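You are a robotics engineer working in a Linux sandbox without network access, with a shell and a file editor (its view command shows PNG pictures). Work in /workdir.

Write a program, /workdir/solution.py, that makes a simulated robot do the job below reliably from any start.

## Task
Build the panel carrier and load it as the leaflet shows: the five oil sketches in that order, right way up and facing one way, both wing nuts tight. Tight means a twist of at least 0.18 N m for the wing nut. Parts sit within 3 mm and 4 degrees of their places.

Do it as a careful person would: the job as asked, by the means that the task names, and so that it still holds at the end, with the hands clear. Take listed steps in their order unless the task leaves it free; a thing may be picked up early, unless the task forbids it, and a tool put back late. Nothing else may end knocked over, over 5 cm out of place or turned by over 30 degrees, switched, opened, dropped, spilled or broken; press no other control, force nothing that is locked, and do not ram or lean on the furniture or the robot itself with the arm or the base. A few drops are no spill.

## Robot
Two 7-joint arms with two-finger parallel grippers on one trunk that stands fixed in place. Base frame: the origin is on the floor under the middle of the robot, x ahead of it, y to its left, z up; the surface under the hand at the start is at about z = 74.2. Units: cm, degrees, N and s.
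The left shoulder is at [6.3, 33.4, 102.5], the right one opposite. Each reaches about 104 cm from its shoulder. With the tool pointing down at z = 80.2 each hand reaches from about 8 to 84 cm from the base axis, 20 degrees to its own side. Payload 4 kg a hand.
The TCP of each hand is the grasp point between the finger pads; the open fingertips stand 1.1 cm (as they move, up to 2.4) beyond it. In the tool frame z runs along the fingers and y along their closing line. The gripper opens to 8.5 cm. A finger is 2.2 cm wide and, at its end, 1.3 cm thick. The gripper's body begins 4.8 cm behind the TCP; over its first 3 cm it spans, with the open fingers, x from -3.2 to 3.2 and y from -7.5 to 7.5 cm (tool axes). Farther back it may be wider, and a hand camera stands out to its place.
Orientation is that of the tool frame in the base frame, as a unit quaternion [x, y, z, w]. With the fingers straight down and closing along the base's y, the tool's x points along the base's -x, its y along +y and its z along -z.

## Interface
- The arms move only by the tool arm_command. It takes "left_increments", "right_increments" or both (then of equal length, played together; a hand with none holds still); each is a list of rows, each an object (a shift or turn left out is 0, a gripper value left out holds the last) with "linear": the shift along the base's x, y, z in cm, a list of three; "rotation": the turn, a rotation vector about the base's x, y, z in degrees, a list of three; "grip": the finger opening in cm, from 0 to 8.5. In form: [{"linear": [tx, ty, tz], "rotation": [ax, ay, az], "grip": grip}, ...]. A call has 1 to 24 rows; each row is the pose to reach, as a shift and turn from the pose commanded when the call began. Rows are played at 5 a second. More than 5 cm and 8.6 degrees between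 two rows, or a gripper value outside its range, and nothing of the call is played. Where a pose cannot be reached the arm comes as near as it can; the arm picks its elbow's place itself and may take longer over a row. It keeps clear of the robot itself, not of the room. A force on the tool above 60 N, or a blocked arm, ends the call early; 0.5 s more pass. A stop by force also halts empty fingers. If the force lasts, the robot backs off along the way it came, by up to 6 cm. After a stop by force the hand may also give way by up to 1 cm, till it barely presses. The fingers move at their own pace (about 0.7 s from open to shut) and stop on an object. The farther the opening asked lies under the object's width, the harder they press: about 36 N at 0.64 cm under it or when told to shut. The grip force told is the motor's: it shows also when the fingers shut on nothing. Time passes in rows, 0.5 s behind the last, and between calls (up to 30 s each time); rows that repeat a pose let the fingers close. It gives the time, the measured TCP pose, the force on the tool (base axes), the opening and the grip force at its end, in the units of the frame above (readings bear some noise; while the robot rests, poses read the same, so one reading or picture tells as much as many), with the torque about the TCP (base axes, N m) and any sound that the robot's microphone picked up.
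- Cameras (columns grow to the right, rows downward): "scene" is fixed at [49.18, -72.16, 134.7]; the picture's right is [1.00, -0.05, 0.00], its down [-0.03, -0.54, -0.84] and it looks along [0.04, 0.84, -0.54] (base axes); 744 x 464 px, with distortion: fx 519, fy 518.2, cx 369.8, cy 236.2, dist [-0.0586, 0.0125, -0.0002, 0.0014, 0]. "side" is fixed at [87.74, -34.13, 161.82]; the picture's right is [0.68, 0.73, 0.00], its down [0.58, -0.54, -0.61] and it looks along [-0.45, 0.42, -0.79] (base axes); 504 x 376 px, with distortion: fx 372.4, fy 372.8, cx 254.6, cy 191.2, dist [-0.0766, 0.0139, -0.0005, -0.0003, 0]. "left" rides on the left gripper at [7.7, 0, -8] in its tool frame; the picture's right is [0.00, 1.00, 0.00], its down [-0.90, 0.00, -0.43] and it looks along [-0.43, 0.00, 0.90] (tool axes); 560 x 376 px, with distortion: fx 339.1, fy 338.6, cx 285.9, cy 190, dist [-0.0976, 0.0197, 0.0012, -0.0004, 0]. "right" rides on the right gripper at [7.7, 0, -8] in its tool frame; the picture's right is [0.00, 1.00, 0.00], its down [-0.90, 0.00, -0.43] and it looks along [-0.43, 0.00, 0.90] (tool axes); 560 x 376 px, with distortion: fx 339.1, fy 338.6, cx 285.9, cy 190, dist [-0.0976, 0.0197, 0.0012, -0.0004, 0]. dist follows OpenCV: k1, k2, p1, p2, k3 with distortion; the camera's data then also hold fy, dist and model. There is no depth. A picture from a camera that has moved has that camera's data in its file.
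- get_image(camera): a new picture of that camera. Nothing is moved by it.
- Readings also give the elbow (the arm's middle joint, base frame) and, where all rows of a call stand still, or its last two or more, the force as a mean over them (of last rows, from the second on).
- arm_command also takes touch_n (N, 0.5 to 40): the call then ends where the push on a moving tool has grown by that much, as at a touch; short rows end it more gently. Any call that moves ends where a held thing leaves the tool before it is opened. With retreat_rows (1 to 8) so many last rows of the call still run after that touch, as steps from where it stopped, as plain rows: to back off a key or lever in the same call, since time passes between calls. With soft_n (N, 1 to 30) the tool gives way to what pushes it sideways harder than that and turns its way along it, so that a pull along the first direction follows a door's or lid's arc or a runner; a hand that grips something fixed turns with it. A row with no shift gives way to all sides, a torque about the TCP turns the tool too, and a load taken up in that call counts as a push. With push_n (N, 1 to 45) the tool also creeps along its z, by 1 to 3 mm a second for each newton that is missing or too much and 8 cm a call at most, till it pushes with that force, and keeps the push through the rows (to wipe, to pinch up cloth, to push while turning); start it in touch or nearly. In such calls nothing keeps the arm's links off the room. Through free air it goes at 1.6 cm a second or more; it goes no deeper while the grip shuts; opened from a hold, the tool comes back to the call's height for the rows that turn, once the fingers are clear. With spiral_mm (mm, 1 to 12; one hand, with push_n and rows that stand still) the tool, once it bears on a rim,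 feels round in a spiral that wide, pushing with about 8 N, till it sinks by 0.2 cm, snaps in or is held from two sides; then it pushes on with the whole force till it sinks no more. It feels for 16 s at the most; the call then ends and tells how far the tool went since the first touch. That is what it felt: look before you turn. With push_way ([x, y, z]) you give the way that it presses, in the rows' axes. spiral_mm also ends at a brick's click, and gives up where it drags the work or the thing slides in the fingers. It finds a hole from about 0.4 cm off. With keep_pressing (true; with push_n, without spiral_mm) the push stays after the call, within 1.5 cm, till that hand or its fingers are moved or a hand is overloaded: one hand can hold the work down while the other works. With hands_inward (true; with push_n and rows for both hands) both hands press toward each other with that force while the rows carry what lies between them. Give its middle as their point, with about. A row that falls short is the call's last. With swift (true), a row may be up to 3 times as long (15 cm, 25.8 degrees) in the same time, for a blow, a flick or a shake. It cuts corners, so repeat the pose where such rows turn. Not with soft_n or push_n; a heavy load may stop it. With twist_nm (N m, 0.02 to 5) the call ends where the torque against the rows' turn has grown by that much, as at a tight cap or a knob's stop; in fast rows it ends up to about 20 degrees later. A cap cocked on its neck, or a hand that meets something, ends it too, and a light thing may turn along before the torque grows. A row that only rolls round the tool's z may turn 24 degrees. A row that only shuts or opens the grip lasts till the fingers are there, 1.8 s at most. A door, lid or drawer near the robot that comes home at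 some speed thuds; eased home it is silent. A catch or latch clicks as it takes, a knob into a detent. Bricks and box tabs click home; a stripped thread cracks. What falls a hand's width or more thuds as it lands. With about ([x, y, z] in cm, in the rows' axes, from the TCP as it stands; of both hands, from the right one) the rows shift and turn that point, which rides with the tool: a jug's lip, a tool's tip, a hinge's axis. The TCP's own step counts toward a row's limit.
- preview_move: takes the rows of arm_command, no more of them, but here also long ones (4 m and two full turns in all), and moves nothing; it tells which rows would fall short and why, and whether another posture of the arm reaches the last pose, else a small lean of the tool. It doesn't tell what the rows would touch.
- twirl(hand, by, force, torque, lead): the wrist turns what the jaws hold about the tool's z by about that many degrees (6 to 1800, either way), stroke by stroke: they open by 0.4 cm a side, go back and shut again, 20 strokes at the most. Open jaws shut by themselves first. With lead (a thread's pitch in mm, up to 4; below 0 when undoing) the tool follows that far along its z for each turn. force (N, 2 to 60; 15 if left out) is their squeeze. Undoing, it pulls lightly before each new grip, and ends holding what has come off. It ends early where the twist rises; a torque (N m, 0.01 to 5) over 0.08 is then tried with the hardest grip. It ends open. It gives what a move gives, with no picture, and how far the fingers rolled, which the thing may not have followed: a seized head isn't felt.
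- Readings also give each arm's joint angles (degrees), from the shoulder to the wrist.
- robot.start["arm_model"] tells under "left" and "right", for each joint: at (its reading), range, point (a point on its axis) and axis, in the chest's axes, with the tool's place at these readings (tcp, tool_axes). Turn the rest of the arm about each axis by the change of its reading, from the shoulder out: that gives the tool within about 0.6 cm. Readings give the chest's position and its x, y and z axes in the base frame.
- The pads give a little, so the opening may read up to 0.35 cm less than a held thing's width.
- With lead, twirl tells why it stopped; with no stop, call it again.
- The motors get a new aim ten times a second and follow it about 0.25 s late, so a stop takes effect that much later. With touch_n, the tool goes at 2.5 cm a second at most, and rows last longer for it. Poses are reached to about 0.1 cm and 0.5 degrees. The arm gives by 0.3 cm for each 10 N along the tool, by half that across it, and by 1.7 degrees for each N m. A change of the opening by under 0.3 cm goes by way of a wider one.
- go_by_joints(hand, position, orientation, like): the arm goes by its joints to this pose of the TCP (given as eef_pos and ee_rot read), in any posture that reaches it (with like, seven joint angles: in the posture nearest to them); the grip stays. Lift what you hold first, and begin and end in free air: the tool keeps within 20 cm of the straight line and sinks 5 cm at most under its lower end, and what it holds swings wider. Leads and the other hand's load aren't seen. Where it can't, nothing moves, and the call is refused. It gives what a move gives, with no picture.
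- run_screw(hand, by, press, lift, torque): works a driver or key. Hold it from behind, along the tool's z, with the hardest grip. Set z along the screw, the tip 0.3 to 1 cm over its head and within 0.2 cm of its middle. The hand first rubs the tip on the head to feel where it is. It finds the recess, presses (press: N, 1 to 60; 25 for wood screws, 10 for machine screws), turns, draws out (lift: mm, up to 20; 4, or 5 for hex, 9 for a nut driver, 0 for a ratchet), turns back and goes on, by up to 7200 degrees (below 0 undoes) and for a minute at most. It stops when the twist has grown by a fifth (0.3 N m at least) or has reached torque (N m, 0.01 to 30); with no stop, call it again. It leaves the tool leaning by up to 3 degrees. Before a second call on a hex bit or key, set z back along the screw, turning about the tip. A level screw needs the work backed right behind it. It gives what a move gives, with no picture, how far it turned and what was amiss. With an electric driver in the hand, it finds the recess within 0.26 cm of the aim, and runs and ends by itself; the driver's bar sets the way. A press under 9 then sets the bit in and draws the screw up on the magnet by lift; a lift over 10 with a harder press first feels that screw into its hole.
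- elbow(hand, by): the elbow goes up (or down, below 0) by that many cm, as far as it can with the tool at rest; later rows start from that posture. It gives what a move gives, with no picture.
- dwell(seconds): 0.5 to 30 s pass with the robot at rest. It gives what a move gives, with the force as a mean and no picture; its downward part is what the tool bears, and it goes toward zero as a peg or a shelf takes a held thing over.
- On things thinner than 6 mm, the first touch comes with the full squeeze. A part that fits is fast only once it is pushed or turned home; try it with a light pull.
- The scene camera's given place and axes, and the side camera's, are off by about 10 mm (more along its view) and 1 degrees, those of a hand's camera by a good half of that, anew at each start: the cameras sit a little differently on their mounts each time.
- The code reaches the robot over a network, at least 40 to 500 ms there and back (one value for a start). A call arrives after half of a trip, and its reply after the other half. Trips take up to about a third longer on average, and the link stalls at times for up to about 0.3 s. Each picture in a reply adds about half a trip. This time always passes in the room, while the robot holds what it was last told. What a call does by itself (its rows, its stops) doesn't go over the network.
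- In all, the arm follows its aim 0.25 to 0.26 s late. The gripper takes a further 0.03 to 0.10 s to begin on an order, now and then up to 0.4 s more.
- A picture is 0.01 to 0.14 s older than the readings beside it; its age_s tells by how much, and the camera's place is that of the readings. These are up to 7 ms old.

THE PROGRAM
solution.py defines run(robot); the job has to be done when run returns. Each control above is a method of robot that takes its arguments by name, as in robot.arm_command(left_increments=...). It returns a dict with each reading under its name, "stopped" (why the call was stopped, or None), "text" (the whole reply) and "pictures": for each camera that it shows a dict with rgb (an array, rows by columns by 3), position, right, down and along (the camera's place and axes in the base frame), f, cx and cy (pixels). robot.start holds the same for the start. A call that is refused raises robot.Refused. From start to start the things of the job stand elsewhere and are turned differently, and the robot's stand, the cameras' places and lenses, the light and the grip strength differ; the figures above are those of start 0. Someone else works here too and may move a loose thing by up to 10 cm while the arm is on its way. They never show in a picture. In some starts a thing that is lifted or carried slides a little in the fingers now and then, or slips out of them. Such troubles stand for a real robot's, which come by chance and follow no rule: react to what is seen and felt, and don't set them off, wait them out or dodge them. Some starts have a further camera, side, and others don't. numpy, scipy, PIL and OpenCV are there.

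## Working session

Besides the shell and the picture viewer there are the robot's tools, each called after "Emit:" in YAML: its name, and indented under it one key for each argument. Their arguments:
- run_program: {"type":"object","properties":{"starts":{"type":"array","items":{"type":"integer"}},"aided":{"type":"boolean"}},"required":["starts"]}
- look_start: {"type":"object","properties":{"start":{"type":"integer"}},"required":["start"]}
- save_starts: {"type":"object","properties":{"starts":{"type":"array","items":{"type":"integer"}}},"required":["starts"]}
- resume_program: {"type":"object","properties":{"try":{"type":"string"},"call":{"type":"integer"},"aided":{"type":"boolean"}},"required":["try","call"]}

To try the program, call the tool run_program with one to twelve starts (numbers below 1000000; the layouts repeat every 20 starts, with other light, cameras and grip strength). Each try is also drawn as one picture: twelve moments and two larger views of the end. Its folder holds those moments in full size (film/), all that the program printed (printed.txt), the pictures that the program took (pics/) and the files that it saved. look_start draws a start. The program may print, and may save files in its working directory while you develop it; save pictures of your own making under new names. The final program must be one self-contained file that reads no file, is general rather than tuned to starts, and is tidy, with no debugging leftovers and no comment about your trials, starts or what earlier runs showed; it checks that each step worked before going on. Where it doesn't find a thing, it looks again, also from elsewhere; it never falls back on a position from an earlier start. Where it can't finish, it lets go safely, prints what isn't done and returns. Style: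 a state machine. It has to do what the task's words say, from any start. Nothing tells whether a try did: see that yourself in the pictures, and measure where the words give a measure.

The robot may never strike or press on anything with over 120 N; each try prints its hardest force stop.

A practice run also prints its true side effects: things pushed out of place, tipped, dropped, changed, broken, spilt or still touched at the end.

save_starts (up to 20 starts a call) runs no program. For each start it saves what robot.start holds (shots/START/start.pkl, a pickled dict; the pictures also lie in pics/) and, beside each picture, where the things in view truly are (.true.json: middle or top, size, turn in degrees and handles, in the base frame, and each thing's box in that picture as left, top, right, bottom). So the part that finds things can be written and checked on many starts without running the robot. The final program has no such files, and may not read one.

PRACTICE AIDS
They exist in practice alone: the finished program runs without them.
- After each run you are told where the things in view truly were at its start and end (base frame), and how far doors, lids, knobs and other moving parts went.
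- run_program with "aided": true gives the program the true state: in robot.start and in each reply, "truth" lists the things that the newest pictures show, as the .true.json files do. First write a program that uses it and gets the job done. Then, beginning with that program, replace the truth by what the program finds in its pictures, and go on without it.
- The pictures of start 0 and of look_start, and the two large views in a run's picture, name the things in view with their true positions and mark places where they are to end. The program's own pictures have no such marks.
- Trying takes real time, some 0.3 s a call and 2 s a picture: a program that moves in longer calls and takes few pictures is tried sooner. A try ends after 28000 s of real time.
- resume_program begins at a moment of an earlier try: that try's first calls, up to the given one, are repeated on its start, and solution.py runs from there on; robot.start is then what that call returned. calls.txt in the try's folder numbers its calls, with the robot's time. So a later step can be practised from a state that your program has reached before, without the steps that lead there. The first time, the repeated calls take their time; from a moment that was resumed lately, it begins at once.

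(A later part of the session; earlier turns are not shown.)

```bash
cd /workdir; cat src/d_hand.py src/e_stray.py
```

```text
# ---------------------------------------------------------------- moving a hand

DOWN = pose(turn=(0, 180, 0))
ROWS_PER_CALL = 20
FELL_SHORT = 'fell short'
UPPER_ARM, FOREARM = 42.08, 31.43
LEAST_REACH, NEAR_REACH, EASY_REACH, FULL_REACH = 27.0, 33.0, 69.0, 73.0


def pointing_down(position, yaw, pitch=0.0):
    """A tool pose with the fingers down. At yaw 0 the camera is on the -x side; pitch -25 aims it straight down."""
    return upright(position, yaw) @ pose(turn=(0, -pitch, 0)) @ DOWN


def lean_and_yaw(tool):
    """Splits a tool's orientation into a yaw about the vertical and the lean (a rotation vector) that follows it."""
    axis = np.cross(-UP, tool[:3, 2])
    lean = unit(axis) * math.degrees(math.atan2(np.linalg.norm(axis), -tool[2, 2]))
    return lean, yaw_of(pose(turn=-lean) @ tool @ DOWN)


def increments(start, poses):
    return [{'linear': (p[:3, 3] - start[:3, 3]).tolist(), 'rotation': turn_of(p @ inverse(start)).tolist()} for p in poses]


class Hand:
    """One arm with its gripper and camera."""

    def __init__(self, robot, name):
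        self.robot, self.name = robot, name
        self.side = 1 if name == 'left' else -1
        start = robot.start
        model = start['arm_model'][name]
        chest = from_axes(start['chest position'], start['chest axes'])
        self.shoulder = apply(chest, model['point'][1])
        self.roll_sign = -np.sign(np.dot(model['axis'][6], model['tool_axes'][2]))
        self.reading, self.bias = start, np.eye(4)
        self.easy_angles = self.angles
        self.eye = Eye(CAMERA_MOUNT)

    def read_pose(self):
        matrix = pose(self.reading[self.name + '_eef_pos'])
        matrix[:3, :3] = Rotation.from_quat(self.reading[self.name + '_ee_rot']).as_matrix()
        return matrix

    @property
    def tool(self):
        """The tool's pose as read, less the small bias that the last picture's camera pose showed."""
        return self.read_pose() @ self.bias

    @property
    def opening(self):
        return self.reading[self.name + '_width']

    @property
    def force(self):
        return np.array(self.reading.get(self.name + '_mean force') or self.reading[self.name + '_ft_force'])

    @property
    def torque(self):
        return np.array(self.reading[self.name + '_wrist_torque'])

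    @property
    def angles(self):
        return list(self.reading[self.name + '_joint angles'])

    @property
    def wrist(self):
        """About the present twist, told by the last joint and so not limited to one turn."""
        return 180 + self.roll_sign * self.angles[6]

    def stretch(self, tool):
        """The distance from the shoulder to the wrist at a tool pose."""
        return float(np.linalg.norm(apply(tool, (0, 0, -WRIST_BACK)) - self.shoulder))

    def bearing(self, position):
        return math.degrees(math.atan2(position[1] - self.shoulder[1], position[0] - self.shoulder[0]))

    def twist(self, tool):
        """The tool's yaw from the arm's bearing, 0 to 360: the wrist's range ends near both of these."""
        return (lean_and_yaw(tool)[1] - self.bearing(tool[:3, 3])) % 360

    def wrist_angles(self, tool):
        """About how far the wrist is bent and rolled at a tool pose within reach, with the elbow up."""
        way = apply(tool, (0, 0, -WRIST_BACK)) - self.shoulder
        span, hinge = np.linalg.norm(way), unit(np.cross(UP, way))
        cosine = (FOREARM ** 2 + span ** 2 - UPPER_ARM ** 2) / (2 * FOREARM * span)
        forearm = cosine * way / span + math.sqrt(1 - cosine ** 2) * np.cross(hinge, way / span)
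        axis = np.cross(forearm, tool[:3, 2])
        return angle_between(forearm, tool[:3, 2]), angle_between(axis * np.sign(axis @ hinge), -tool[:3, 1])

    def within_reach(self, tool):
        """The pose, raised or leaned outward as far as the arm needs to reach it easily."""
        while self.stretch(tool) < NEAR_REACH:
            tool = lifted(tool, 1)
        axis = unit(np.cross(tool[:3, 3] - self.shoulder, UP))
        for lean in range(0, 61):
            leaned = pose(tool[:3, 3], lean * axis) @ pose(-tool[:3, 3]) @ tool
            if self.stretch(leaned) <= EASY_REACH:
                break
        return leaned

    def path(self, target, step, turn_step):
        """Poses from the present one to the target; the wrist turns the way that its range allows."""
        twist = self.wrist + wrap(self.twist(self.tool) - self.wrist)
        here, there = self.tool[:3, 3], target[:3, 3]
        (lean, yaw), (new_lean, new_yaw) = lean_and_yaw(self.tool), lean_and_yaw(target)
        turn = wrap(new_yaw - yaw)
        if abs(turn) > 12 or distance(self.tool, target) > 5:
            turn = self.twist(target) + self.bearing(there) - twist - self.bearing(here)
        count = max(1, math.ceil(np.linalg.norm(there - here) / step),
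                    math.ceil(math.hypot(turn, np.linalg.norm(new_lean - lean)) / turn_step))
        return [pose(here + share * (there - here), lean + share * (new_lean - lean))
                @ pointing_down((0, 0, 0), yaw + share * turn) for share in np.arange(1, count + 1) / count]

    def play(self, poses, grip=None, **options):
        """One call through these poses. Returns why it was stopped, or None."""
        rows = increments(self.tool, poses)
        if grip is not None:
            for row in rows:
                row['grip'] = min(float(grip), 8.5)
        self.reading = self.robot.arm_command(**{self.name + '_increments': rows}, **options)
        stopped = self.reading['stopped']
        miss = inverse(poses[-1]) @ self.tool
        if not stopped and (np.linalg.norm(miss[:3, 3]) > 0.8 or np.linalg.norm(turn_of(miss)) > 3):
            stopped = FELL_SHORT
        return stopped

    def move(self, target, grip=None, step=3.5, turn_step=8.0, rest=1, **options):
        """Goes straight to a pose. Returns why it was stopped, or None."""
        poses = self.path(target, step, turn_step)
        calls = math.ceil(len(poses) / ROWS_PER_CALL)
        for k in range(calls):
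            part = poses[k * len(poses) // calls:(k + 1) * len(poses) // calls]
            stopped = self.play(part + part[-1:] * (rest if k == calls - 1 else 0), grip, **options)
            if stopped:
                return stopped
        return None

    def shift(self, by, **options):
        return self.move(pose(by) @ self.tool, **options)

    def roll(self, by, step, **options):
        """Turns the downward tool about the vertical, counterclockwise from above for by > 0."""
        count = math.ceil(abs(by) / step)
        return self.play([self.tool @ upright((0, 0, 0), -by * (k + 1) / count) for k in range(count)], **options)

    def unwind(self, limit):
        """Goes back to an easy posture, a little higher, if one of the arm's rolling joints has wound past the limit."""
        if max(abs(angle) for angle in self.angles[:5:2]) > limit:
            tool = self.within_reach(lifted(self.tool, 6))
            self.reading = self.robot.go_by_joints(
                hand=self.name, position=tool[:3, 3].tolist(), like=self.easy_angles[:6] + self.angles[6:],
                orientation=Rotation.from_matrix(tool[:3, :3]).as_quat().tolist())

    def set_grip(self, opening):
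        return self.play([self.tool] * 2, opening)

    def view(self):
        picture = self.robot.get_image(camera=self.name)['pictures'][self.name]
        view = View(picture, self.eye, self.opening)
        bias = inverse(self.read_pose()) @ view.tool
        if np.linalg.norm(bias[:3, 3]) < 0.2 and np.linalg.norm(turn_of(bias)) < 0.5:
            self.bias = bias
        return view

    def viewpoint(self, target, yaw, pitch, span):
        """The tool pose from which the camera has the target a little above the picture's middle, at that distance."""
        camera = pointing_down((0, 0, 0), yaw, pitch) @ self.eye.mount
        return pointing_down(np.asarray(target) - apply(camera, span * unit((0, -0.1, 1))), yaw, pitch)


# ---------------------------------------------------------------- things that have fallen

# The ways, in a part's frame, that can point down when it rests on the table.
UNDERSIDES = {BOARD: np.vstack([np.eye(3), -np.eye(3)]), SKETCH: [(0, 1, 0), (0, -1, 0)],
              HANDLE: [(0, 0, -1), (0, 0.953, 0.302), (0, -0.953, 0.302)],
              NUT: [(0, 0, -1), (0, 0, 1), (0, 0.887, 0.462), (0, -0.887, 0.462)]}


class Terrain:
    """The height of all things but some, on a level grid."""

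    def __init__(self, scene, *left_out):
        self.plan = Plan(scene.outline[:, :2].min(0) - 15, scene.outline[:, :2].max(0) + 15, 0.7)
        solids = [solid for thing in scene.others(*left_out) for solid in thing.shape.at(thing.pose)]
        self.tops = np.maximum(relief(solids, self.plan.xy, 0.4)[1], scene.table_z - 5)
        table = relief([np.vstack([scene.outline, scene.outline - UP])], self.plan.xy, 0)[1]
        self.inset, self.room = self.depth(np.isfinite(table)), self.depth(self.tops < scene.table_z)

    def blocked(self, solids, origin):
        """For each cell, whether the solids would meet anything if they were shifted level from the origin to there."""
        solids = [solid - np.multiply(origin, (1, 1, 0)) for solid in solids]
        reach = self.plan.step * math.ceil(np.abs(np.vstack(solids)[:, :2]).max() / self.plan.step + 1)
        low = relief(solids, Plan((-reach, -reach), (reach + 0.1, reach + 0.1), self.plan.step).xy, 0.4)[0][::-1, ::-1]
        near = low < self.tops.max() + 1
        return ndimage.grey_dilation(self.tops, footprint=near, structure=-np.where(near, low, 0), mode='nearest') > -0.3

    def depth(self, area):
        """How far each cell lies inside an area."""
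        return ndimage.distance_transform_edt(area) * self.plan.step

    def routes(self, start, toll, goals):
        """The cheapest routes from a point to some of the goal cells, in the order of their cost, as level shifts."""
        cells = np.arange(toll.size).reshape(toll.shape)
        steps = [(cells[1:-1, 1:-1].ravel(), np.roll(cells, way, (0, 1))[1:-1, 1:-1].ravel(), math.hypot(*way))
                 for way in ((1, 0), (0, 1), (1, 1), (1, -1))]
        sources, targets, costs = np.hstack([(a, b, length * (toll.flat[a] + toll.flat[b])) for a, b, length in steps])
        graph = coo_array((costs, (sources.astype(np.int32), targets.astype(np.int32))), shape=(toll.size,) * 2)
        first, points = cells[self.plan.index(start)], self.plan.xy.reshape(-1, 2)
        totals, before = csgraph.dijkstra(graph.tocsr(), directed=False, indices=first, return_predecessors=True)
        for goal in sorted(cells[::4, ::4][goals[::4, ::4]], key=totals.__getitem__):
            route = [goal]
            while route[-1] != first:
                route.append(before[route[-1]])
            yield points[route[::-1]] - points[first]


class Clues:
    """Where some views show a missing thing's stuff that no other thing accounts for (1), and where they lack it (-1)."""

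    def __init__(self, scene, thing, views):
        self.shape, self.views, self.table_z = thing.shape, views, scene.table_z
        self.images = [self._image(scene, thing, view) for view in views]
        terrain = Terrain(scene, thing)
        self.plan, self.ground = terrain.plan, np.maximum(ndimage.grey_dilation(terrain.tops, 3), scene.table_z)

    @staticmethod
    def _image(scene, thing, view):
        def clear_of(things):
            return ~view.cover([solid for other in things for solid in other.shape.at(other.pose)])

        rgb, others = view.balanced(), scene.others(thing)
        open_table, colour = clear_of(others), 'yellow' if thing.shape is NUT else thing.colour
        stuff = timber(rgb) * open_table * (0.4 + 0.6 * (bare(rgb) if thing.colour else 1 - bare(rgb)))
        if colour:
            alike = [other for other in others
                     if other is scene.leaflet or colour == ('yellow' if other.shape is NUT else other.colour)]
            stuff = np.maximum(0.8 * stuff, paint(rgb, colour) * clear_of(alike))
        if thing.shape is HANDLE:
            dark = np.clip((85 - rgb.max(2)) / 15, 0, 1) * np.clip((18 - np.ptp(rgb, axis=2)) / 6, 0, 1)
            stuff = np.maximum(stuff, dark * view.cover([scene.outline]))
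        worth = (stuff - (1 - stuff) * open_table) * ~view.finger_mask()
        return cv2.GaussianBlur(worth.astype(np.float32), (0, 0), 1.0)

    def merit(self, turns, middles):
        """How much of the clues the shape covers in each of many poses, less a toll for hanging in the air."""
        patches, normals = self.shape.patches
        points = np.einsum('nij,kj->nki', turns, patches - self.shape.middle) + middles[:, None]
        total = 0
        for image, view in zip(self.images, self.views):
            way = view.camera()[:3, 3] - middles
            span = np.linalg.norm(way, axis=1, keepdims=True)
            sizes = np.abs(np.einsum('nij,ni->nj', turns, way / span) @ normals.T) * (35 / span) ** 2
            total = total + (sizes * sample(image, view.project(points))).sum(1)
        gap = (points[..., 2] - self.ground[self.plan.index(points)]).min(1)
        return 2 * total / len(self.views) - 0.1 * np.maximum(gap - 0.1 * self.shape.radius, 0)

    def merit_of(self, place):
        return float(self.merit(place[None, :3, :3], apply(place, [self.shape.middle]))[0])

    def likely_poses(self, region, count=8000):
        """The distinct poses in a region that cover the clues best: many are drawn, and the good ones improved."""
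        shape, random = self.shape, np.random.default_rng(0)
        plan = Plan(*region, 0.6)
        grid = np.array([plan.points(self.table_z + height) for height in np.arange(0.3, 17, 0.8)])
        worth = np.array([sum(sample(image, view.project(layer)) for image, view in zip(self.images, self.views))
                          for layer in grid]).ravel()
        odds = np.maximum(worth - 0.4 * worth.max(), 0).astype(float) ** 2
        if worth.max() < 0.5:
            return []
        middles = grid.reshape(-1, 3)[random.choice(len(odds), count, p=odds / odds.sum())]
        middles += 0.15 * shape.radius * random.normal(size=middles.shape)
        middles[:count // 4, 2] = self.table_z
        square = Rotation.create_group('O')[random.integers(24, size=count // 2)]
        level = Rotation.from_rotvec(random.uniform(0, 2 * np.pi, (count // 2, 1)) * UP) * square
        turns = np.vstack([level.as_matrix(), Rotation.random(count // 2, random_state=0).as_matrix()])

        def merit_over_table():
            middles[:, 2] = np.maximum(middles[:, 2], self.table_z - (turns[:, 2] @ (shape.corners - shape.middle).T).min(1))
            return self.merit(turns, middles)

        merits = merit_over_table()
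        for kept, scale in zip((160, 100, 80, 50, 40, 40, 25, 20, 20, 20), np.geomspace(0.3, 0.015, 10)):
            each = 4000 // kept
            parents = np.repeat(np.argsort(-merits)[:kept], each)
            noise = scale * random.normal(size=(len(parents), 6)) * (random.random((len(parents), 6)) < 0.6)
            noise[::each] = 0
            turns = Rotation.from_rotvec(noise[:, :3]).as_matrix() @ turns[parents]
            middles = middles[parents] + 0.7 * shape.radius * noise[:, 3:]
            merits = merit_over_table()
            best = merits.reshape(kept, each).argmax(1) + each * np.arange(kept)
            turns, middles, merits = turns[best], middles[best], merits[best]
        return distinct([from_axes(middles[k], turns[k].T) @ pose(-shape.middle) for k in np.argsort(-merits)], shape)


def distinct(places, shape):
    """Leaves out the poses at which the shape covers nearly the same ground as at an earlier one."""
    found = []
    for place in places:
        points = apply(place, shape.points[::5])
        if all(shape.clearance(apply(inverse(other), points)).max() > 0.06 * shape.radius for other in found):
            found.append(place)
    return found


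def settled(shape, place, table_z):
    """The nearest pose in which a part rests on the table."""
    down = min(np.array(UNDERSIDES[shape]) @ place[:3, :3].T, key=lambda way: way[2])
    place = turned(place, apply(place, shape.middle), angle_between(down, -UP) * unit(np.cross(down, -UP)))
    return lifted(place, table_z - apply(place, shape.corners)[:, 2].min())


def look_alikes(shape, place):
    """The poses that give nearly the same outline: a board is almost square, and its grooves hardly show."""
    if shape is not BOARD:
        return [place]
    return [place @ turned(turned(np.eye(4), shape.middle, (0, quarter, 0)), shape.middle, (0, 0, half))
            for quarter in (0, 90) for half in (0, 180)]


def right_way_up(shape, place):
    """Either end of a board may be its top."""
    return place @ FLIP if shape is BOARD and place[2, 2] < 0 else place
```

```bash
cd /workdir; cat src/e_scene.py
```

```text
# ---------------------------------------------------------------- what stands where

TABLE = ((18, -58), (84, 55))
# How far a guess may be off, along and about a thing's own axes.
ON_TABLE = (0.5, 0.5, 0.01, 0.02, 0.02, 5)
IN_STAND = (0.5, 0.5, 0.01, 1.0, 0.02, 5)
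IN_CARRIER = (0.3, 0.3, 0.2, 0.3, 0.3, 2)
LEAST_SUPPORT = 0.4


class Look:
    """How a kind of thing is searched for: by a template of some cue at a level over its foot."""

    def __init__(self, cue, level, template, radius, yaws, least_score, foot=0.0, freedom=ON_TABLE):
        self.cue, self.level, self.template, self.radius, self.yaws = cue, level, template, radius, yaws
        self.least_score, self.foot, self.freedom = least_score, foot, freedom


LOOKS = {
    'base': Look('wood', 1.5, footprint(BASE, 1.0, 1.5), 14.5, (0, 180), 0.55),
    'board': Look('wood', BOARD_TOP, footprint(BOARD, 10.8, 1.0), 7.2, (0, 360), 0.55),
    'handle': Look('wood', BAR_TOP, footprint(HANDLE, 1.0, 1.0), 12.0, (0, 180), 0.5),
    'nut': Look('yellow', 1.3, footprint(NUT, 0.97, 1.2), 3.8, (0, 180), 0.45),
    'leaflet': Look('paper', 0.0, lower_edge, 24.5, (-135, -45), 0.6),
    **{colour: Look(colour, SKETCH_TOP, top_edge, 10.0, (0, 360), 0.5, SLOT_Z, IN_STAND) for colour in HUES},
}


def best_views(views, shape, place, count=6):
    points = apply(place, shape.points[::7])
    merit = [view.unblocked(points).mean() / np.linalg.norm(view.camera()[:3, 3] - place[:3, 3]) ** 0.5
             for view in views]
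    return [views[k] for k in np.argsort(merit)[::-1][:count] if merit[k] > 0.02]


def gap_between(shape, place, other):
    """About how far a shape at a place is from another thing."""
    relative = inverse(other.pose) @ place
    reach = np.linalg.norm(shape.corners, axis=1).max() + np.linalg.norm(other.shape.corners, axis=1).max()
    if np.linalg.norm(relative[:3, 3]) > reach + 5:
        return 5.0
    return min(other.shape.clearance(apply(relative, shape.points)).min(),
               shape.clearance(apply(inverse(relative), other.shape.points)).min())


class Scene:
    """The things of the job. The carrier is the base with all that has been fitted to it."""

    def __init__(self, table_z):
        self.table_z, self.outline = table_z, None
        self.base, self.handle = Thing('base', BASE, np.eye(4)), Thing('handle', HANDLE)
        self.leaflet = Thing('leaflet', LEAFLET)
        self.boards = [Thing('board', BOARD) for _ in range(2)]
        self.nuts = [Thing('nut', NUT) for _ in range(2)]
        self.sketches = {colour: Thing(colour, SKETCH) for colour in HUES}
        self.stand, self.table = Thing('stand', STAND), Thing('table', None, np.eye(4))
        self.sought = [*self.boards, self.handle, self.leaflet, *self.sketches.values(), *self.nuts]
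        self.things = [self.base, self.stand, *self.sought]
        self.carrier, self.order, self.slots = [self.base], None, {}
        self.failed_takes = []

    def loose(self):
        return [thing for thing in self.sought if thing not in self.carrier]

    def parts_of(self, host):
        return self.carrier if host is self.base else [host]

    def others(self, *left_out):
        return [thing for thing in self.things if thing.pose is not None and not thing.lost and thing not in left_out]

    def carrier_parts(self):
        return [Thing(part.name, part.shape, inverse(self.base.pose) @ part.pose) for part in self.carrier]

    def move_carrier(self, place):
        change = place @ inverse(self.base.pose)
        for part in self.carrier:
            part.pose = change @ part.pose

    @contextlib.contextmanager
    def supposing(self, thing, place, astray):
        """Has a thing at another place for a while."""
        last, thing.pose, thing.astray = (thing.pose, thing.astray), place, astray
        yield
        thing.pose, thing.astray = last

    def room(self, shape, place, *left_out):
        return min(gap_between(shape, place, thing) for thing in self.others(*left_out))

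    def facing(self, sketch, place, views):
        """Above 0 if the views show that a sketch at that place has its paint in front (-y), below 0 if behind."""
        votes = []
        for view in views:
            camera = unit(apply(inverse(place), view.camera()[:3, 3]) - SKETCH_TOP * UP)
            if abs(camera[1]) > 0.12:
                side = np.sign(camera[1])
                face = apply(place, [(x, 0.22 * side, z) for x in range(-6, 7) for z in range(3, 10)])
                rgb = sample(view.balanced(), view.project(face)[None])
                votes += list(side * (bare(rgb) - paint(rgb, sketch.name))[0, view.unblocked(face, self.others(sketch))])
        return sum(votes) / (len(votes) + 20)

    def level(self, place, foot=0.0):
        return upright((*place[:2, 3], self.table_z + foot), yaw_of(place))

    def fit_stray(self, thing, guess, views):
        shape = thing.shape
        freedom = [0.2 + shape.radius / 20] * 3 + [3 + 25 / shape.radius] * 3
        return fit_edges(alone(shape), guess, best_views(views, shape, guess), freedom, self.others(thing),
                         pivot=shape.middle)

    def fit_resting(self, thing, guess, views):
        frame = pose(apply(guess, thing.shape.middle))
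        part = Thing('', thing.shape, inverse(frame) @ guess)
        fit = fit_edges([part], frame, best_views(views, thing.shape, guess), ON_TABLE, self.others(thing), 14)
        return Fit(fit.pose @ part.pose, fit.support)

    def fit_loose(self, thing, guess, views):
        look, top = LOOKS[thing.name], thing.shape.high * UP
        fit = fit_edges(alone(thing.shape), self.level(guess, look.foot), views, look.freedom, self.others(thing), 14,
                        top, thing.colour)
        return Fit(self.level(fit.pose @ pose(top), look.foot), fit.support, fit.cross_support)

    def fit_carrier(self, guess, views, *left_out):
        return fit_edges(self.carrier_parts(), self.level(guess), views, ON_TABLE, self.others(*self.carrier, *left_out))

    def guesses(self, thing, views, region):
        """The likely places of a loose thing in a region, with their scores, best first."""
        look = LOOKS[thing.name]
        z = self.table_z + look.foot + look.level
        found = [(score, self.level(place, look.foot))
                 for score, place in candidates(views, look.cue, z, look.template, look.radius, look.yaws, region)]
        return [(score, place) for score, place in found if score > look.least_score and not self.taken(thing, place)]

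    def search(self, thing, views, guesses):
        """The pose, near one of the guesses, that the views bear out best, or None."""
        if thing.colour and guesses:
            guesses = [(guesses[0][0], guesses[0][1] @ pose((along, 0, 0))) for along in (0, -1.3, 1.3)]
        found = []
        for score, place in guesses:
            fit = self.fit_loose(thing, place, best_views(views, thing.shape, place))
            if fit.support > LEAST_SUPPORT:
                found.append((score + fit.support, fit.pose))
            if len(found) == 3:
                break
        if not found:
            return None
        place = max(found, key=lambda entry: entry[0])[1]
        if thing.colour and self.facing(thing, place, views) < 0:
            return place @ HALF_TURN
        return place

    def search_carrier(self, views, region=TABLE, *left_out):
        """Looks for the carrier by its base and by the tops of its boards. Returns whether it was found."""
        fits = []
        for shape, name in ((BASE, 'base'), (BOARD, 'board')):
            look, parts = LOOKS[name], [part for part in self.carrier_parts() if part.shape is shape]
            if not parts:
                continue
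            z = self.table_z + parts[0].pose[2, 3] + look.level
            for _, place in candidates(views, look.cue, z, look.template, look.radius, look.yaws, region, count=3):
                for turn in (np.eye(4), HALF_TURN):
                    guess = self.level(place @ inverse(parts[0].pose) @ turn)
                    fit = self.fit_carrier(guess, best_views(views, BASE, guess), *left_out)
                    if fit.support > LEAST_SUPPORT + 0.1:
                        turned = abs(yaw_of(inverse(self.base.pose) @ fit.pose))
                        fits.append((fit.support - 0.03 * turned / 180, fit.pose))
        if fits:
            self.move_carrier(max(fits, key=lambda entry: entry[0])[1])
        return bool(fits)

    def search_loose(self, things, views, region=TABLE):
        """Finds some standing things anew. Returns those that were not found; they stay as they were known."""
        last = {thing: (thing.pose, thing.lost, thing.astray) for thing in things}
        # The sketches hide one another, so all are placed roughly before any is fitted.
        for thing in things:
            thing.pose, thing.lost, thing.astray = None, False, False
        rough = {sketch: self.guesses(sketch, views, region) for sketch in things if sketch.colour}
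        for sketch, guesses in rough.items():
            sketch.pose = guesses[0][1] if guesses else None
        self.place_stand()
        for thing in things:
            thing.pose = self.search(thing, views, rough[thing] if thing.colour else self.guesses(thing, views, region))
        self.place_stand()
        unseen = [thing for thing in things if thing.pose is None]
        for thing in unseen:
            thing.pose, thing.lost, thing.astray = last[thing]
        return unseen

    def review(self, views, centre):
        """Looks whether the carrier and the parts near a point are still in their places; marks those that are not."""
        fit = self.fit_carrier(self.base.pose, views)
        if fit.support > LEAST_SUPPORT + 0.1:
            self.move_carrier(fit.pose)
        for thing in self.others(*self.carrier, self.stand, self.leaflet):
            if not thing.colour and np.linalg.norm(thing.middle - centre) < 20:
                fit = self.fit_resting(thing, thing.pose, views)
                self.note('review', thing.name, fit.support)
                thing.lost = fit.support < LEAST_SUPPORT
                thing.pose = thing.pose if thing.lost else fit.pose

    def find(self, thing, views, region):
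        """Finds a lost part in a region, standing or not. Returns whether it was found."""
        if thing.colour and not thing.astray:
            return thing not in self.search_loose([s for s in self.loose() if s.colour and not s.astray], views, region)
        guesses = [(1, self.stand.pose @ pose(self.slots[thing]))] if thing.colour else self.guesses(thing, views, region)
        return self.hunt(thing, views, region, self.search(thing, views, guesses))

    def hunt(self, thing, views, region, standing=None):
        """Finds a thing however it lies; standing: a place where it seems to stand. Returns whether it was found."""
        clues, shape = Clues(self, thing, views), thing.shape
        guesses = [guess for place in clues.likely_poses(region)[:4] for guess in look_alikes(shape, place)]
        fits = [self.fit_stray(thing, guess, views) for guess in guesses]
        rests = distinct([settled(shape, fit.pose, self.table_z) for fit in sorted(fits, key=lambda f: -f.support)], shape)
        rests = [self.fit_resting(thing, settled(shape, guess, self.table_z), views) for place in rests[:3]
                 for guess in look_alikes(shape, place) if self.room(shape, place, thing) > -0.5]
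        stands = [] if standing is None else [self.fit_loose(thing, standing, best_views(views, shape, standing))]
        fits = [fit for fit in fits + rests if fit.support > LEAST_SUPPORT] + stands
        merits = [clues.merit_of(fit.pose) for fit in fits]
        self.note('hunt', thing.name, *[(round(m, 2), round(f.support, 2), 'R' * (f in rests) + 'S' * (f in stands), round(tilt_of(f.pose))) for m, f in zip(merits, fits)])
        if not fits or (not stands and max(merits) < 0.15):
            return False
        best = max(zip(fits, merits), key=lambda entry: entry[0].support + entry[1] / max(0.3, *merits)
                   + 0.15 * (entry[0] in rests) + 0.25 * (entry[0] in stands))[0]
        thing.astray = not (best in stands or best in rests and tilt_of(right_way_up(shape, best.pose)) < 5)
        if thing.colour and thing.astray:
            thing.pose = self.orient_sketch(thing, best.pose, views)
        else:
            thing.pose = standing if best in stands else right_way_up(shape, best.pose)
        return True

    def orient_sketch(self, sketch, place, views):
        """Of the four poses with one outline: that with the paint where it shows, and least turned since the fall."""
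        places = [turned(place, apply(place, SKETCH.middle), 180 * way) for way in (np.zeros(3), *place[:3, :3].T)]
        places = [place for place in places if sketch.pose is None or place[:3, 0] @ sketch.pose[:3, 0] >= 0]
        return max(places, key=lambda place: self.facing(sketch, place, views))

    def place_stand(self):
        """The stand lies under its sketches: in their middle while it is full, and after that it moves with them."""
        inside = [sketch for sketch in self.others(*self.carrier) if sketch.colour and not sketch.astray]
        if len(inside) == len(self.sketches):
            middle = np.median([sketch.pose[:2, 3] for sketch in inside], 0)
            self.stand.pose = upright((*middle, self.table_z), yaw_of(inside[0].pose))
            self.slots = {sketch: apply(inverse(self.stand.pose), sketch.pose[:3, 3]) for sketch in inside}
        elif inside and self.slots:
            yaw = yaw_of(self.stand.pose) + wrap(yaw_of(inside[0].pose) - yaw_of(self.stand.pose), 180)
            self.stand.pose = upright(inside[0].pose[:3, 3], yaw) @ pose(-self.slots[inside[0]])

    def taken(self, thing, place):
        """Whether the thing at that place would lie inside another one."""
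        core = apply(place, (thing.shape.solids[0] + thing.shape.solids[0].mean(0)) / 2)
        core = np.vstack([core, core.mean(0)])
        return any(other.shape.clearance(apply(inverse(other.pose), core)).min() < 0
                   for other in self.others(thing, self.stand))
```

```bash
cd /workdir; cat dev/h_sw2.py dev/h_sw3.py dev/hx.py; cat dev/t8.py
```

```text
from hx import *
from h_sw import T
LEAN=20; PUSH=8; ALONG=0; DEPTH=2.0
def both(job,paths,**o):
    r=job.robot.arm_command(**{h.name+'_increments':h.rows(p) for h,p in zip(job.hands,paths)},**o)
    for h in job.hands: h.reading=r
    job.note('both',r['stopped'],*[(h.tool,h.force) for h in job.hands],[l for l in r['text'].split('\n') if ':' not in l[:32]])
def hook(job,state):
    sc=job.scene; b=sc.boards[1]; r,l=job.hands
    place=b.pose
    up=np.sign(place[2,1])
    axis=np.cross(place[:3,2],UP)
    foot=apply(place,(0,-1.2*up,0))
    poses=[turned(place,foot,axis*a) for a in np.linspace(0,90,16)]
    tips=np.vstack(fingers(0)[::3])
    tools=[]; outs=[]
    for h in job.hands:
        s=np.sign(place[1,0])*h.side; out=s*place[:3,0]
        point=np.array((5.6*s,0.3*up,BOARD_TOP-DEPTH))
        opts=[]
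        for d in (-45,45):
            t=pose(turn=LEAN*np.cross(UP,out))@pointing_down((0,0,0),math.degrees(math.atan2(out[1],out[0]))+180+d)
            p=apply(t,tips); t=pose(apply(place,point)-p[np.argmin(p@out)])@t
            opts.append((strain(h,t),t))
        job.note('opts',h.name,*[(c,h.stretch(t),h.twist(t),sc.room(Shape(hand_solids(0)),t,b)) for c,t in opts])
        t=min(opts,key=lambda o:o[0])[1]
        tools.append([pose(apply(q,point)-apply(place,point))@t for q in poses]); outs.append(out)
    job.park(l); job.hand=r; job.travel(pose(outs[0]*0.6+3*UP)@tools[0][0],0)
    job.go(pose(outs[0]*0.6)@tools[0][0],step=0.5,touch_n=4)
    job.hand=l; job.travel(pose(outs[1]*0.6+3*UP)@tools[1][0],0)
    job.go(pose(outs[1]*0.6)@tools[1][0],step=0.5,touch_n=4)
    job.note('in place',r.tool,l.tool,T(job))
    save(job,'inplace')
    both(job,[[h.tool]*5 for h in job.hands],push_n=PUSH,hands_inward=True,about=(apply(place,(0,0.3*up,BOARD_TOP-DEPTH))-r.tool[:3,3]).tolist())
    job.note('squeezed',T(job))
    for a,z in ((0,6),(5,11),(10,16)):
        both(job,[[t[k]@inverse(t[a])@h.tool for k in range(a+1,z)]+[t[z-1]@inverse(t[a])@h.tool] for h,t in zip(job.hands,tools)],push_n=PUSH,hands_inward=True,about=(apply(poses[a],(0,0.3*up,BOARD_TOP-DEPTH))-r.tool[:3,3]).tolist())
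        job.note('swung',z,apply(poses[z-1],BOARD.middle),T(job))
    both(job,[[pose(o*k*0.4)@h.tool for k in range(1,5)] for h,o in zip(job.hands,outs)])
    job.robot.dwell(seconds=2); job.note('released',T(job))
from hx import *
from h_sw import T
def both(job,paths,**o):
    r=job.robot.arm_command(**{h.name+'_increments':increments(h.tool,p) for h,p in zip(job.hands,paths)},**o)
    for h in job.hands: h.reading=r
    job.note('both',o.get('push_n'),r['stopped'],*[(h.tool[:3,3],h.force) for h in job.hands],T(job)[-1])
def hook(job,state):
    r,l=job.hands
    def go(n,dz,rows=8):
        both(job,[[lifted(h.tool,dz*min(1,k/(rows-2))) for k in range(1,rows+1)] for h in job.hands],push_n=n,hands_inward=True,about=((l.tool-r.tool)[:3,3]/2).tolist())
    go(6,0,10); go(6,3)
    for n in (5,4,3.3,2.7): go(n,0,12)
    for n in (2.7,2.7,2.2): go(n,1.7,10)
    go(1.8,0,10)
"""helpers for hooks"""
from carrier import *
import devrun
def step(job,s):
    try: return getattr(job,s)()
    except Setback as z:
        job.note('SETBACK',s,z); job.missing=z.thing; return z.again or 'recover'
def truth(job,key):
    tr=job.robot.get_image(camera=job.hand.name)['truth']
    return [(x['centre'],x['yaw'],x['tilt']) for x in tr if key in x['name']]
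def save(job,name):
    for h in job.hands: h.reading={k:v for k,v in h.reading.items() if k!='pictures'}
    devrun.P(open(f's{devrun.R.n:04d}_{name}.pkl','wb')).dump((job,name,devrun.R.n)); job.note('== saved',name)
def fetch(job,part):
    sc=job.scene
    job.transfer=t=plan(sc,job.hands,part,sc.table,[part.pose],GRIPS[part.shape][:1])
    job.pick(); job.lift(); return t
def drop_at(job,place,height=0.5):
    t=job.transfer; low=apply(place,t.part.shape.corners)[:,2].min()
    place=lifted(place,job.scene.table_z+height-low)
    job.travel(place@t.grasp); job.holder=None; job.hand.set_grip(8.5)
    job.hand.move(job.hand.tool@pose((0,0,-7))); job.hand.shift((0,0,8)); t.part.pose=place
"""offline planning of rescues on the 20 layouts"""
from plan1 import *
import random, time, sys
from devrun import fmt
def layout(i):
    sc,hands=mk(i); x=min(t.pose[0,3] for t in sc.others())-12
    sc.outline=np.array([(x,-55,74.2),(90,-55,74.2),(90,55,74.2),(x,55,74.2)],float); return sc,hands
def fit_all(sc,hands,until):
    while (parts:=next_parts(sc))[0].shape is not until:
        p=parts[0]; p.pose=sc.base.pose@free_seats(sc,p)[0][0]; sc.carrier.append(p)
def fall(sc,part,rnd,down):
    while True:
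        s=rnd.uniform(0.1,1); c=part.pose[:3,3]*(1-s)+s*sc.base.pose[:3,3]+np.array([rnd.gauss(0,6),rnd.gauss(0,6),0])
        R=pose(turn=(0,0,rnd.uniform(0,360)))@pose(turn=angle_between(down,-UP)*unit(np.cross(down,-UP)))
        place=settled(part.shape,pose(c)@R@pose(-part.shape.middle),74.2)
        if sc.room(part.shape,place,part)>0.05 and c[0]>sc.outline[0,0]+2: part.pose=place; part.astray=tilt_of(place)>5; return
def solve(sc,hands,part):
    out=[]
    for _ in range(4):
        t0=time.time()
        if not part.astray and (t:=plan_fitting(sc,hands,[part])): out.append('fit'); return out
        if t:=plan_relay(sc,hands,part):
            out.append(f'relay g{GRIPS[part.shape].index(t.grip)} {t.hand.name[0]} c{t.cost:.0f} d{distance(t.seat,part.pose):.0f} {time.time()-t0:.0f}s'); return out
        if h:=plan_hoist(sc,hands,part):
            out.append(f'hoist c{h.cost:.0f} {time.time()-t0:.0f}s'); part.pose=right_way_up(BOARD,h.poses(2)[-1]@inverse(h.frame)@part.pose); part.astray=False; continue
        if d:=plan_drag(sc,hands,part):
            ter=Terrain(sc,part); dep=ter.depth(ter.blocked(part.shape.at(part.pose),part.middle))
            worst=max(dep[ter.plan.index(part.middle+t[:3,3]-d.tools[0][:3,3])] for t in d.tools)
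            out.append(f'drag {d.hand.name[0]} {len(d.tools)}st dep{worst:.1f} to {apply(d.goal,part.shape.middle)[:2].round()} {time.time()-t0:.0f}s'); part.pose=d.goal; part.astray=True; continue
        out.append(f'NONE {time.time()-t0:.0f}s'); return out
    return out+['LOOP']
if __name__=='__main__':
    kind=sys.argv[1]
    for i in map(int,sys.argv[2:]):
        rnd=random.Random(i); sc,hands=layout(i%20)
        shape,down={'board':(BOARD,(0,1,0)),'nut':(NUT,(0,.887,.462)),'unut':(NUT,(0,0,-1)),'handle':(HANDLE,(0,.953,.302)),'uhandle':(HANDLE,(0,0,-1)),'uboard':(BOARD,(0,0,-1))}[kind]
        fit_all(sc,hands,shape); part=rnd.choice(next_parts(sc)); fall(sc,part,rnd,np.array(down,float))
        print(i,part.middle[:2].round(),f'room{sc.room(part.shape,part.pose,part):.1f}',' | '.join(solve(sc,hands,part)),flush=True)
```

```bash
cd /workdir; cat dev/devrun.py dev/mock.py dev/plan1.py
```

```text
"""Development wrapper: logs, counts calls and pickles the job at each state."""
import json, sys, pickle, os, time, traceback
sys.path.insert(0,'/workdir')
import carrier as C
import numpy as np
_play=C.Hand.play
def play(self,poses,*a,**k):
    r=_play(self,poses,*a,**k)
    if r=='fell short' and 'push_n' not in k: note(None,'FELL SHORT',poses[-1],self.tool,self.stretch(poses[-1]),self.twist(poses[-1]),self.reading[self.name+'_joint angles'],self.reading['text'][-250:])
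    return r
C.Hand.play=play
np.set_printoptions(precision=2,suppress=True,linewidth=220)
class Counting:
    def __init__(s,robot,n=0): s._r=robot; s.n=n; s.start=robot.start; s.Refused=robot.Refused; s.t=0; s.pics=0
    def __getattr__(s,k):
        f=getattr(s._r,k)
        def g(**kw):
            r=f(**kw); s.n+=1; s.t=r.get('t',s.t); s.pics+=k=='get_image'
            if k=='get_image' and isinstance(r.get('truth'),list): open('truth.jsonl','a').write(json.dumps([s.n,s.pics,r['truth']])+'\n')
            return r
        return g
    def __reduce__(s): return (int,(0,))
def fmt(w):
    if isinstance(w,np.ndarray) and w.shape==(4,4): return '['+' '.join(f'{v:.2f}' for v in w[:3,3])+' | '+' '.join(f'{v:.1f}' for v in C.turn_of(w))+']'
    if isinstance(w,float): return f'{w:.2f}'
    if isinstance(w,tuple): return '('+' '.join(map(fmt,w))+')'
    return str(w)
SURVEYS=3; LOG=None; R=None; T0=time.time()
def note(self,*w):
    print(f'{R.n} p{R.pics}',*map(fmt,w),file=LOG,flush=True)
C.Job.note=note; C.Scene.note=lambda s,*w: note(s,*w) if LOG else None
def shape_names(): return {id(v):k for k,v in vars(C).items() if isinstance(v,C.Shape)}
class P(pickle.Pickler):
    def persistent_id(s,o): return shape_names().get(id(o)) if isinstance(o,C.Shape) else None
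class U(pickle.Unpickler):
    def persistent_load(s,k): return getattr(C,k)
def load(f):
    r=U(open(f,'rb')).load(); sc=r[0].scene
    for t in sc.things+[sc.table]: t.__dict__.setdefault('astray',False); t.__dict__.setdefault('lost',False)
    sc.__dict__.setdefault('failed_takes',[]); r[0].__dict__.setdefault('rescues',0)
    if getattr(sc,'outline',None) is None:
        x=min(sc.base.pose[0,3]-9,30); sc.outline=np.array([(x,-55,sc.table_z),(85,-55,sc.table_z),(85,55,sc.table_z),(x,55,sc.table_z)],float)
    return r
STATES='rescue drag hoist gauge put_back thread_board lift survey read_leaflet search choose pick carry insert seat release check set_down start_nut straddle stroke recover give_up finish inspect'.split()
def main(robot,resume=None,hook=None):
    global LOG,R
    LOG=open('log.txt','w'); R=Counting(robot); state='survey'
    if resume:
        job,state,R.n=load(resume); job.robot=R
        for h in job.hands:
            h.robot=R
            if 'left_eef_pos' in robot.start:
                old=h.tool; h.reading=robot.start; note(job,'resume diff',C.inverse(old)@h.tool)
    else: job=C.Job(R)
    for name in [n for n in STATES if hasattr(C.Job,n)]:
        def wrap(f,name=name):
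            def g(self):
                for h in self.hands: h.reading={k:v for k,v in h.reading.items() if k!='pictures'}
                P(open(f's{R.n:04d}_{name}.pkl','wb')).dump((self,name,R.n))
                note(self,'==',name,f't={R.t:.0f} real={time.time()-T0:.0f}')
                return f(self)
            return g
        setattr(C.Job,name,wrap(getattr(C.Job,name)))
    _s=C.Job.survey
    def survey(self):
        if self.surveys>=SURVEYS: print('dev stop'); return None
        return _s(self)
    C.Job.survey=survey
    try:
        if hook: hook(job,state)
        else: job.run(state)
    except Exception:
        traceback.print_exc(file=LOG); LOG.flush()
    note(job,'== end',f't={R.t:.0f} real={time.time()-T0:.0f}')
"""Kinematic stand-in that only exercises the code paths."""
import sys, pickle, random, collections
sys.path[:0]=['/workdir','/workdir/dev']
import carrier as C, numpy as np
from carrier import *
from plan1 import mk
class Mock:
    class Refused(Exception): pass
    def __init__(s,i):
        s.start=pickle.load(open(f'/workdir/shots/{i}/start.pkl','rb')); s.r=dict(s.start); s.n=0
    def tool(s,n):
        m=pose(s.r[n+'_eef_pos']); m[:3,:3]=Rotation.from_quat(s.r[n+'_ee_rot']).as_matrix(); return m
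    def arm_command(s,**k):
        job=s.job; s.n+=1; s.r=dict(s.r); s.r['stopped']=None
        for h in job.hands:
            n=h.name; rows=k.get(n+'_increments')
            if not rows: continue
            assert 1<=len(rows)<=24
            T0=s.tool(n); prev=T0; J=list(s.r[n+'_joint angles']); s.r[n+'_wrist_torque']=[0,0,0]
            for row in rows:
                T=pose(turn=row['rotation'])@T0; T[:3,3]=T0[:3,3]+row['linear']
                d=inverse(prev)@T; w=turn_of(d)
                assert np.linalg.norm(d[:3,3])<=5 and (np.linalg.norm(w)<=8.6 or (np.linalg.norm(w[:2])<0.1 and abs(w[2])<=24)),(STATE,d[:3,3],w)
                J[6]+=wrap(h.twist(T)-h.twist(prev))*h.roll_sign; prev=T
                if h.stretch(T)>73.6: print('  far',STATE,h.stretch(T))
                if 'grip' in row:
                    assert 0<=row['grip']<=8.5
                    s.r[n+'_width']=row['grip'] or job.transfer.grip.width
            t=job.transfer
            if 'touch_n' in k and job.holder is h and STATE in('seat','set_down','start_nut','gauge'):
                z=(inverse(t.host.pose@t.seat)@T@inverse(t.grasp))[2,3]; floor=t.entry-0.1 if STATE in('start_nut','gauge') else 0
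                if STATE=='gauge': z-=1.05
                if (z<floor and not(STATE=='gauge' and k['touch_n']>2)) or k['touch_n']==2.5: T=lifted(T,floor-z); s.r['stopped']='touch'
            if STATE=='stroke' and job.strokes>4: s.r[n+'_wrist_torque']=[0,0,0.3]
            if job.holder is h and random.random()<P/4: s.r[n+'_width']=0.0
            s.r[n+'_eef_pos']=T[:3,3].tolist(); s.r[n+'_ee_rot']=Rotation.from_matrix(T[:3,:3]).as_quat().tolist(); s.r[n+'_joint angles']=J
        return s.r
    def get_image(s,camera):
        p=dict(s.start['pictures'][camera]); c=s.tool(camera)@CAMERA_MOUNT
        p.update(position=c[:3,3],right=c[:3,0],down=c[:3,1],along=c[:3,2]); return {'pictures':{camera:p}}
def fake_fit(parts,guess,*a,**k):
    return Fit(guess,*((0.1,0.0) if random.random()<P else (0.9,0.9)))
C.fit_edges=fake_fit; C.calibrate=lambda *a:(74.2,0.01)
C.Scene.search_carrier=lambda *a:True
C.Scene.search_loose=lambda s,things,*a:[t for t in things if random.random()<P]
C.Job.note=lambda *a:None
seen=collections.Counter()
for name in [n for n,f in vars(C.Job).items() if n in 'gauge put_back survey read_leaflet search choose pick lift carry inspect thread_board insert seat release check set_down start_nut straddle stroke recover give_up finish'.split()]:
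    def w(f,name=name):
        def g(self):
            global STATE; STATE=name; seen[name]+=1; return f(self)
        return g
    setattr(C.Job,name,w(getattr(C.Job,name)))
if __name__=='__main__':
  P=float(sys.argv[1])
  for i in map(int,sys.argv[2:]):
    random.seed(i); r=Mock(i); r.job=job=C.Job(r); job.scene=mk(i)[0]; job.run(); print(i,r.n,dict(seen)); seen.clear()
from find1 import *
import pickle
ORDER=('purple','blue','green','yellow','red')
class R: pass
def mk(i):
    r=R(); r.start=pickle.load(open(f'/workdir/shots/{i}/start.pkl','rb')); hands=[Hand(r,n) for n in('right','left')]
    sc=Scene(74.2); sc.order=ORDER; sc.base.pose=tr(i,'carrier base')[0]; sc.handle.pose=tr(i,'carrying handle')[0]
    for t,p in zip(sc.boards+sc.nuts,tr(i,'grooved end board')+tr(i,'wing nut')): t.pose=p
    for c in ORDER: sc.sketches[c].pose=tr(i,c+' oil sketch')[0]
    sc.place_stand()
    L=tr(i,'leaflet')
    sc.leaflet.pose=L[0]@pose((0,-9.5,0)) if L else upright((sc.base.pose[0,3]+28,0,74.2),-90)
    if sc.base.pose[:3,1]@sc.sketches['red'].pose[:3,1]<0: sc.base.pose=sc.base.pose@HALF_TURN
    return sc,hands
def go(sc,hands):
    out=[]
    while parts:=next_parts(sc):
        t=plan_fitting(sc,hands,parts) or plan_relay(sc,hands,parts[0])
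        if t is None: out.append(parts[0].name.upper()+' NONE'); break
        room=sc.room(t.grip.hand_shape,t.take(),t.part)
        out.append(('' if t.fitting else f'RELAY{GRIPS[t.part.shape].index(t.grip)} {distance(t.seat,t.part.pose):.0f}cm ')+f"{t.part.name[:2]}{t.hand.name[0].upper()} {t.cost:.0f}"+(f" p{180-tilt_of(t.grasp):.0f}" if tilt_of(t.grasp)<179 else '')+(f" r{room:.1f}" if room<1.5 else ''))
        t.part.pose=t.host.pose@t.seat
        if t.fitting: sc.carrier.append(t.part)
    return out
if __name__=='__main__':
  for i in (list(map(int,sys.argv[1:])) or range(20)):
    t=time.time(); print(i,' | '.join(go(*mk(i))),round(time.time()-t),flush=True)
```

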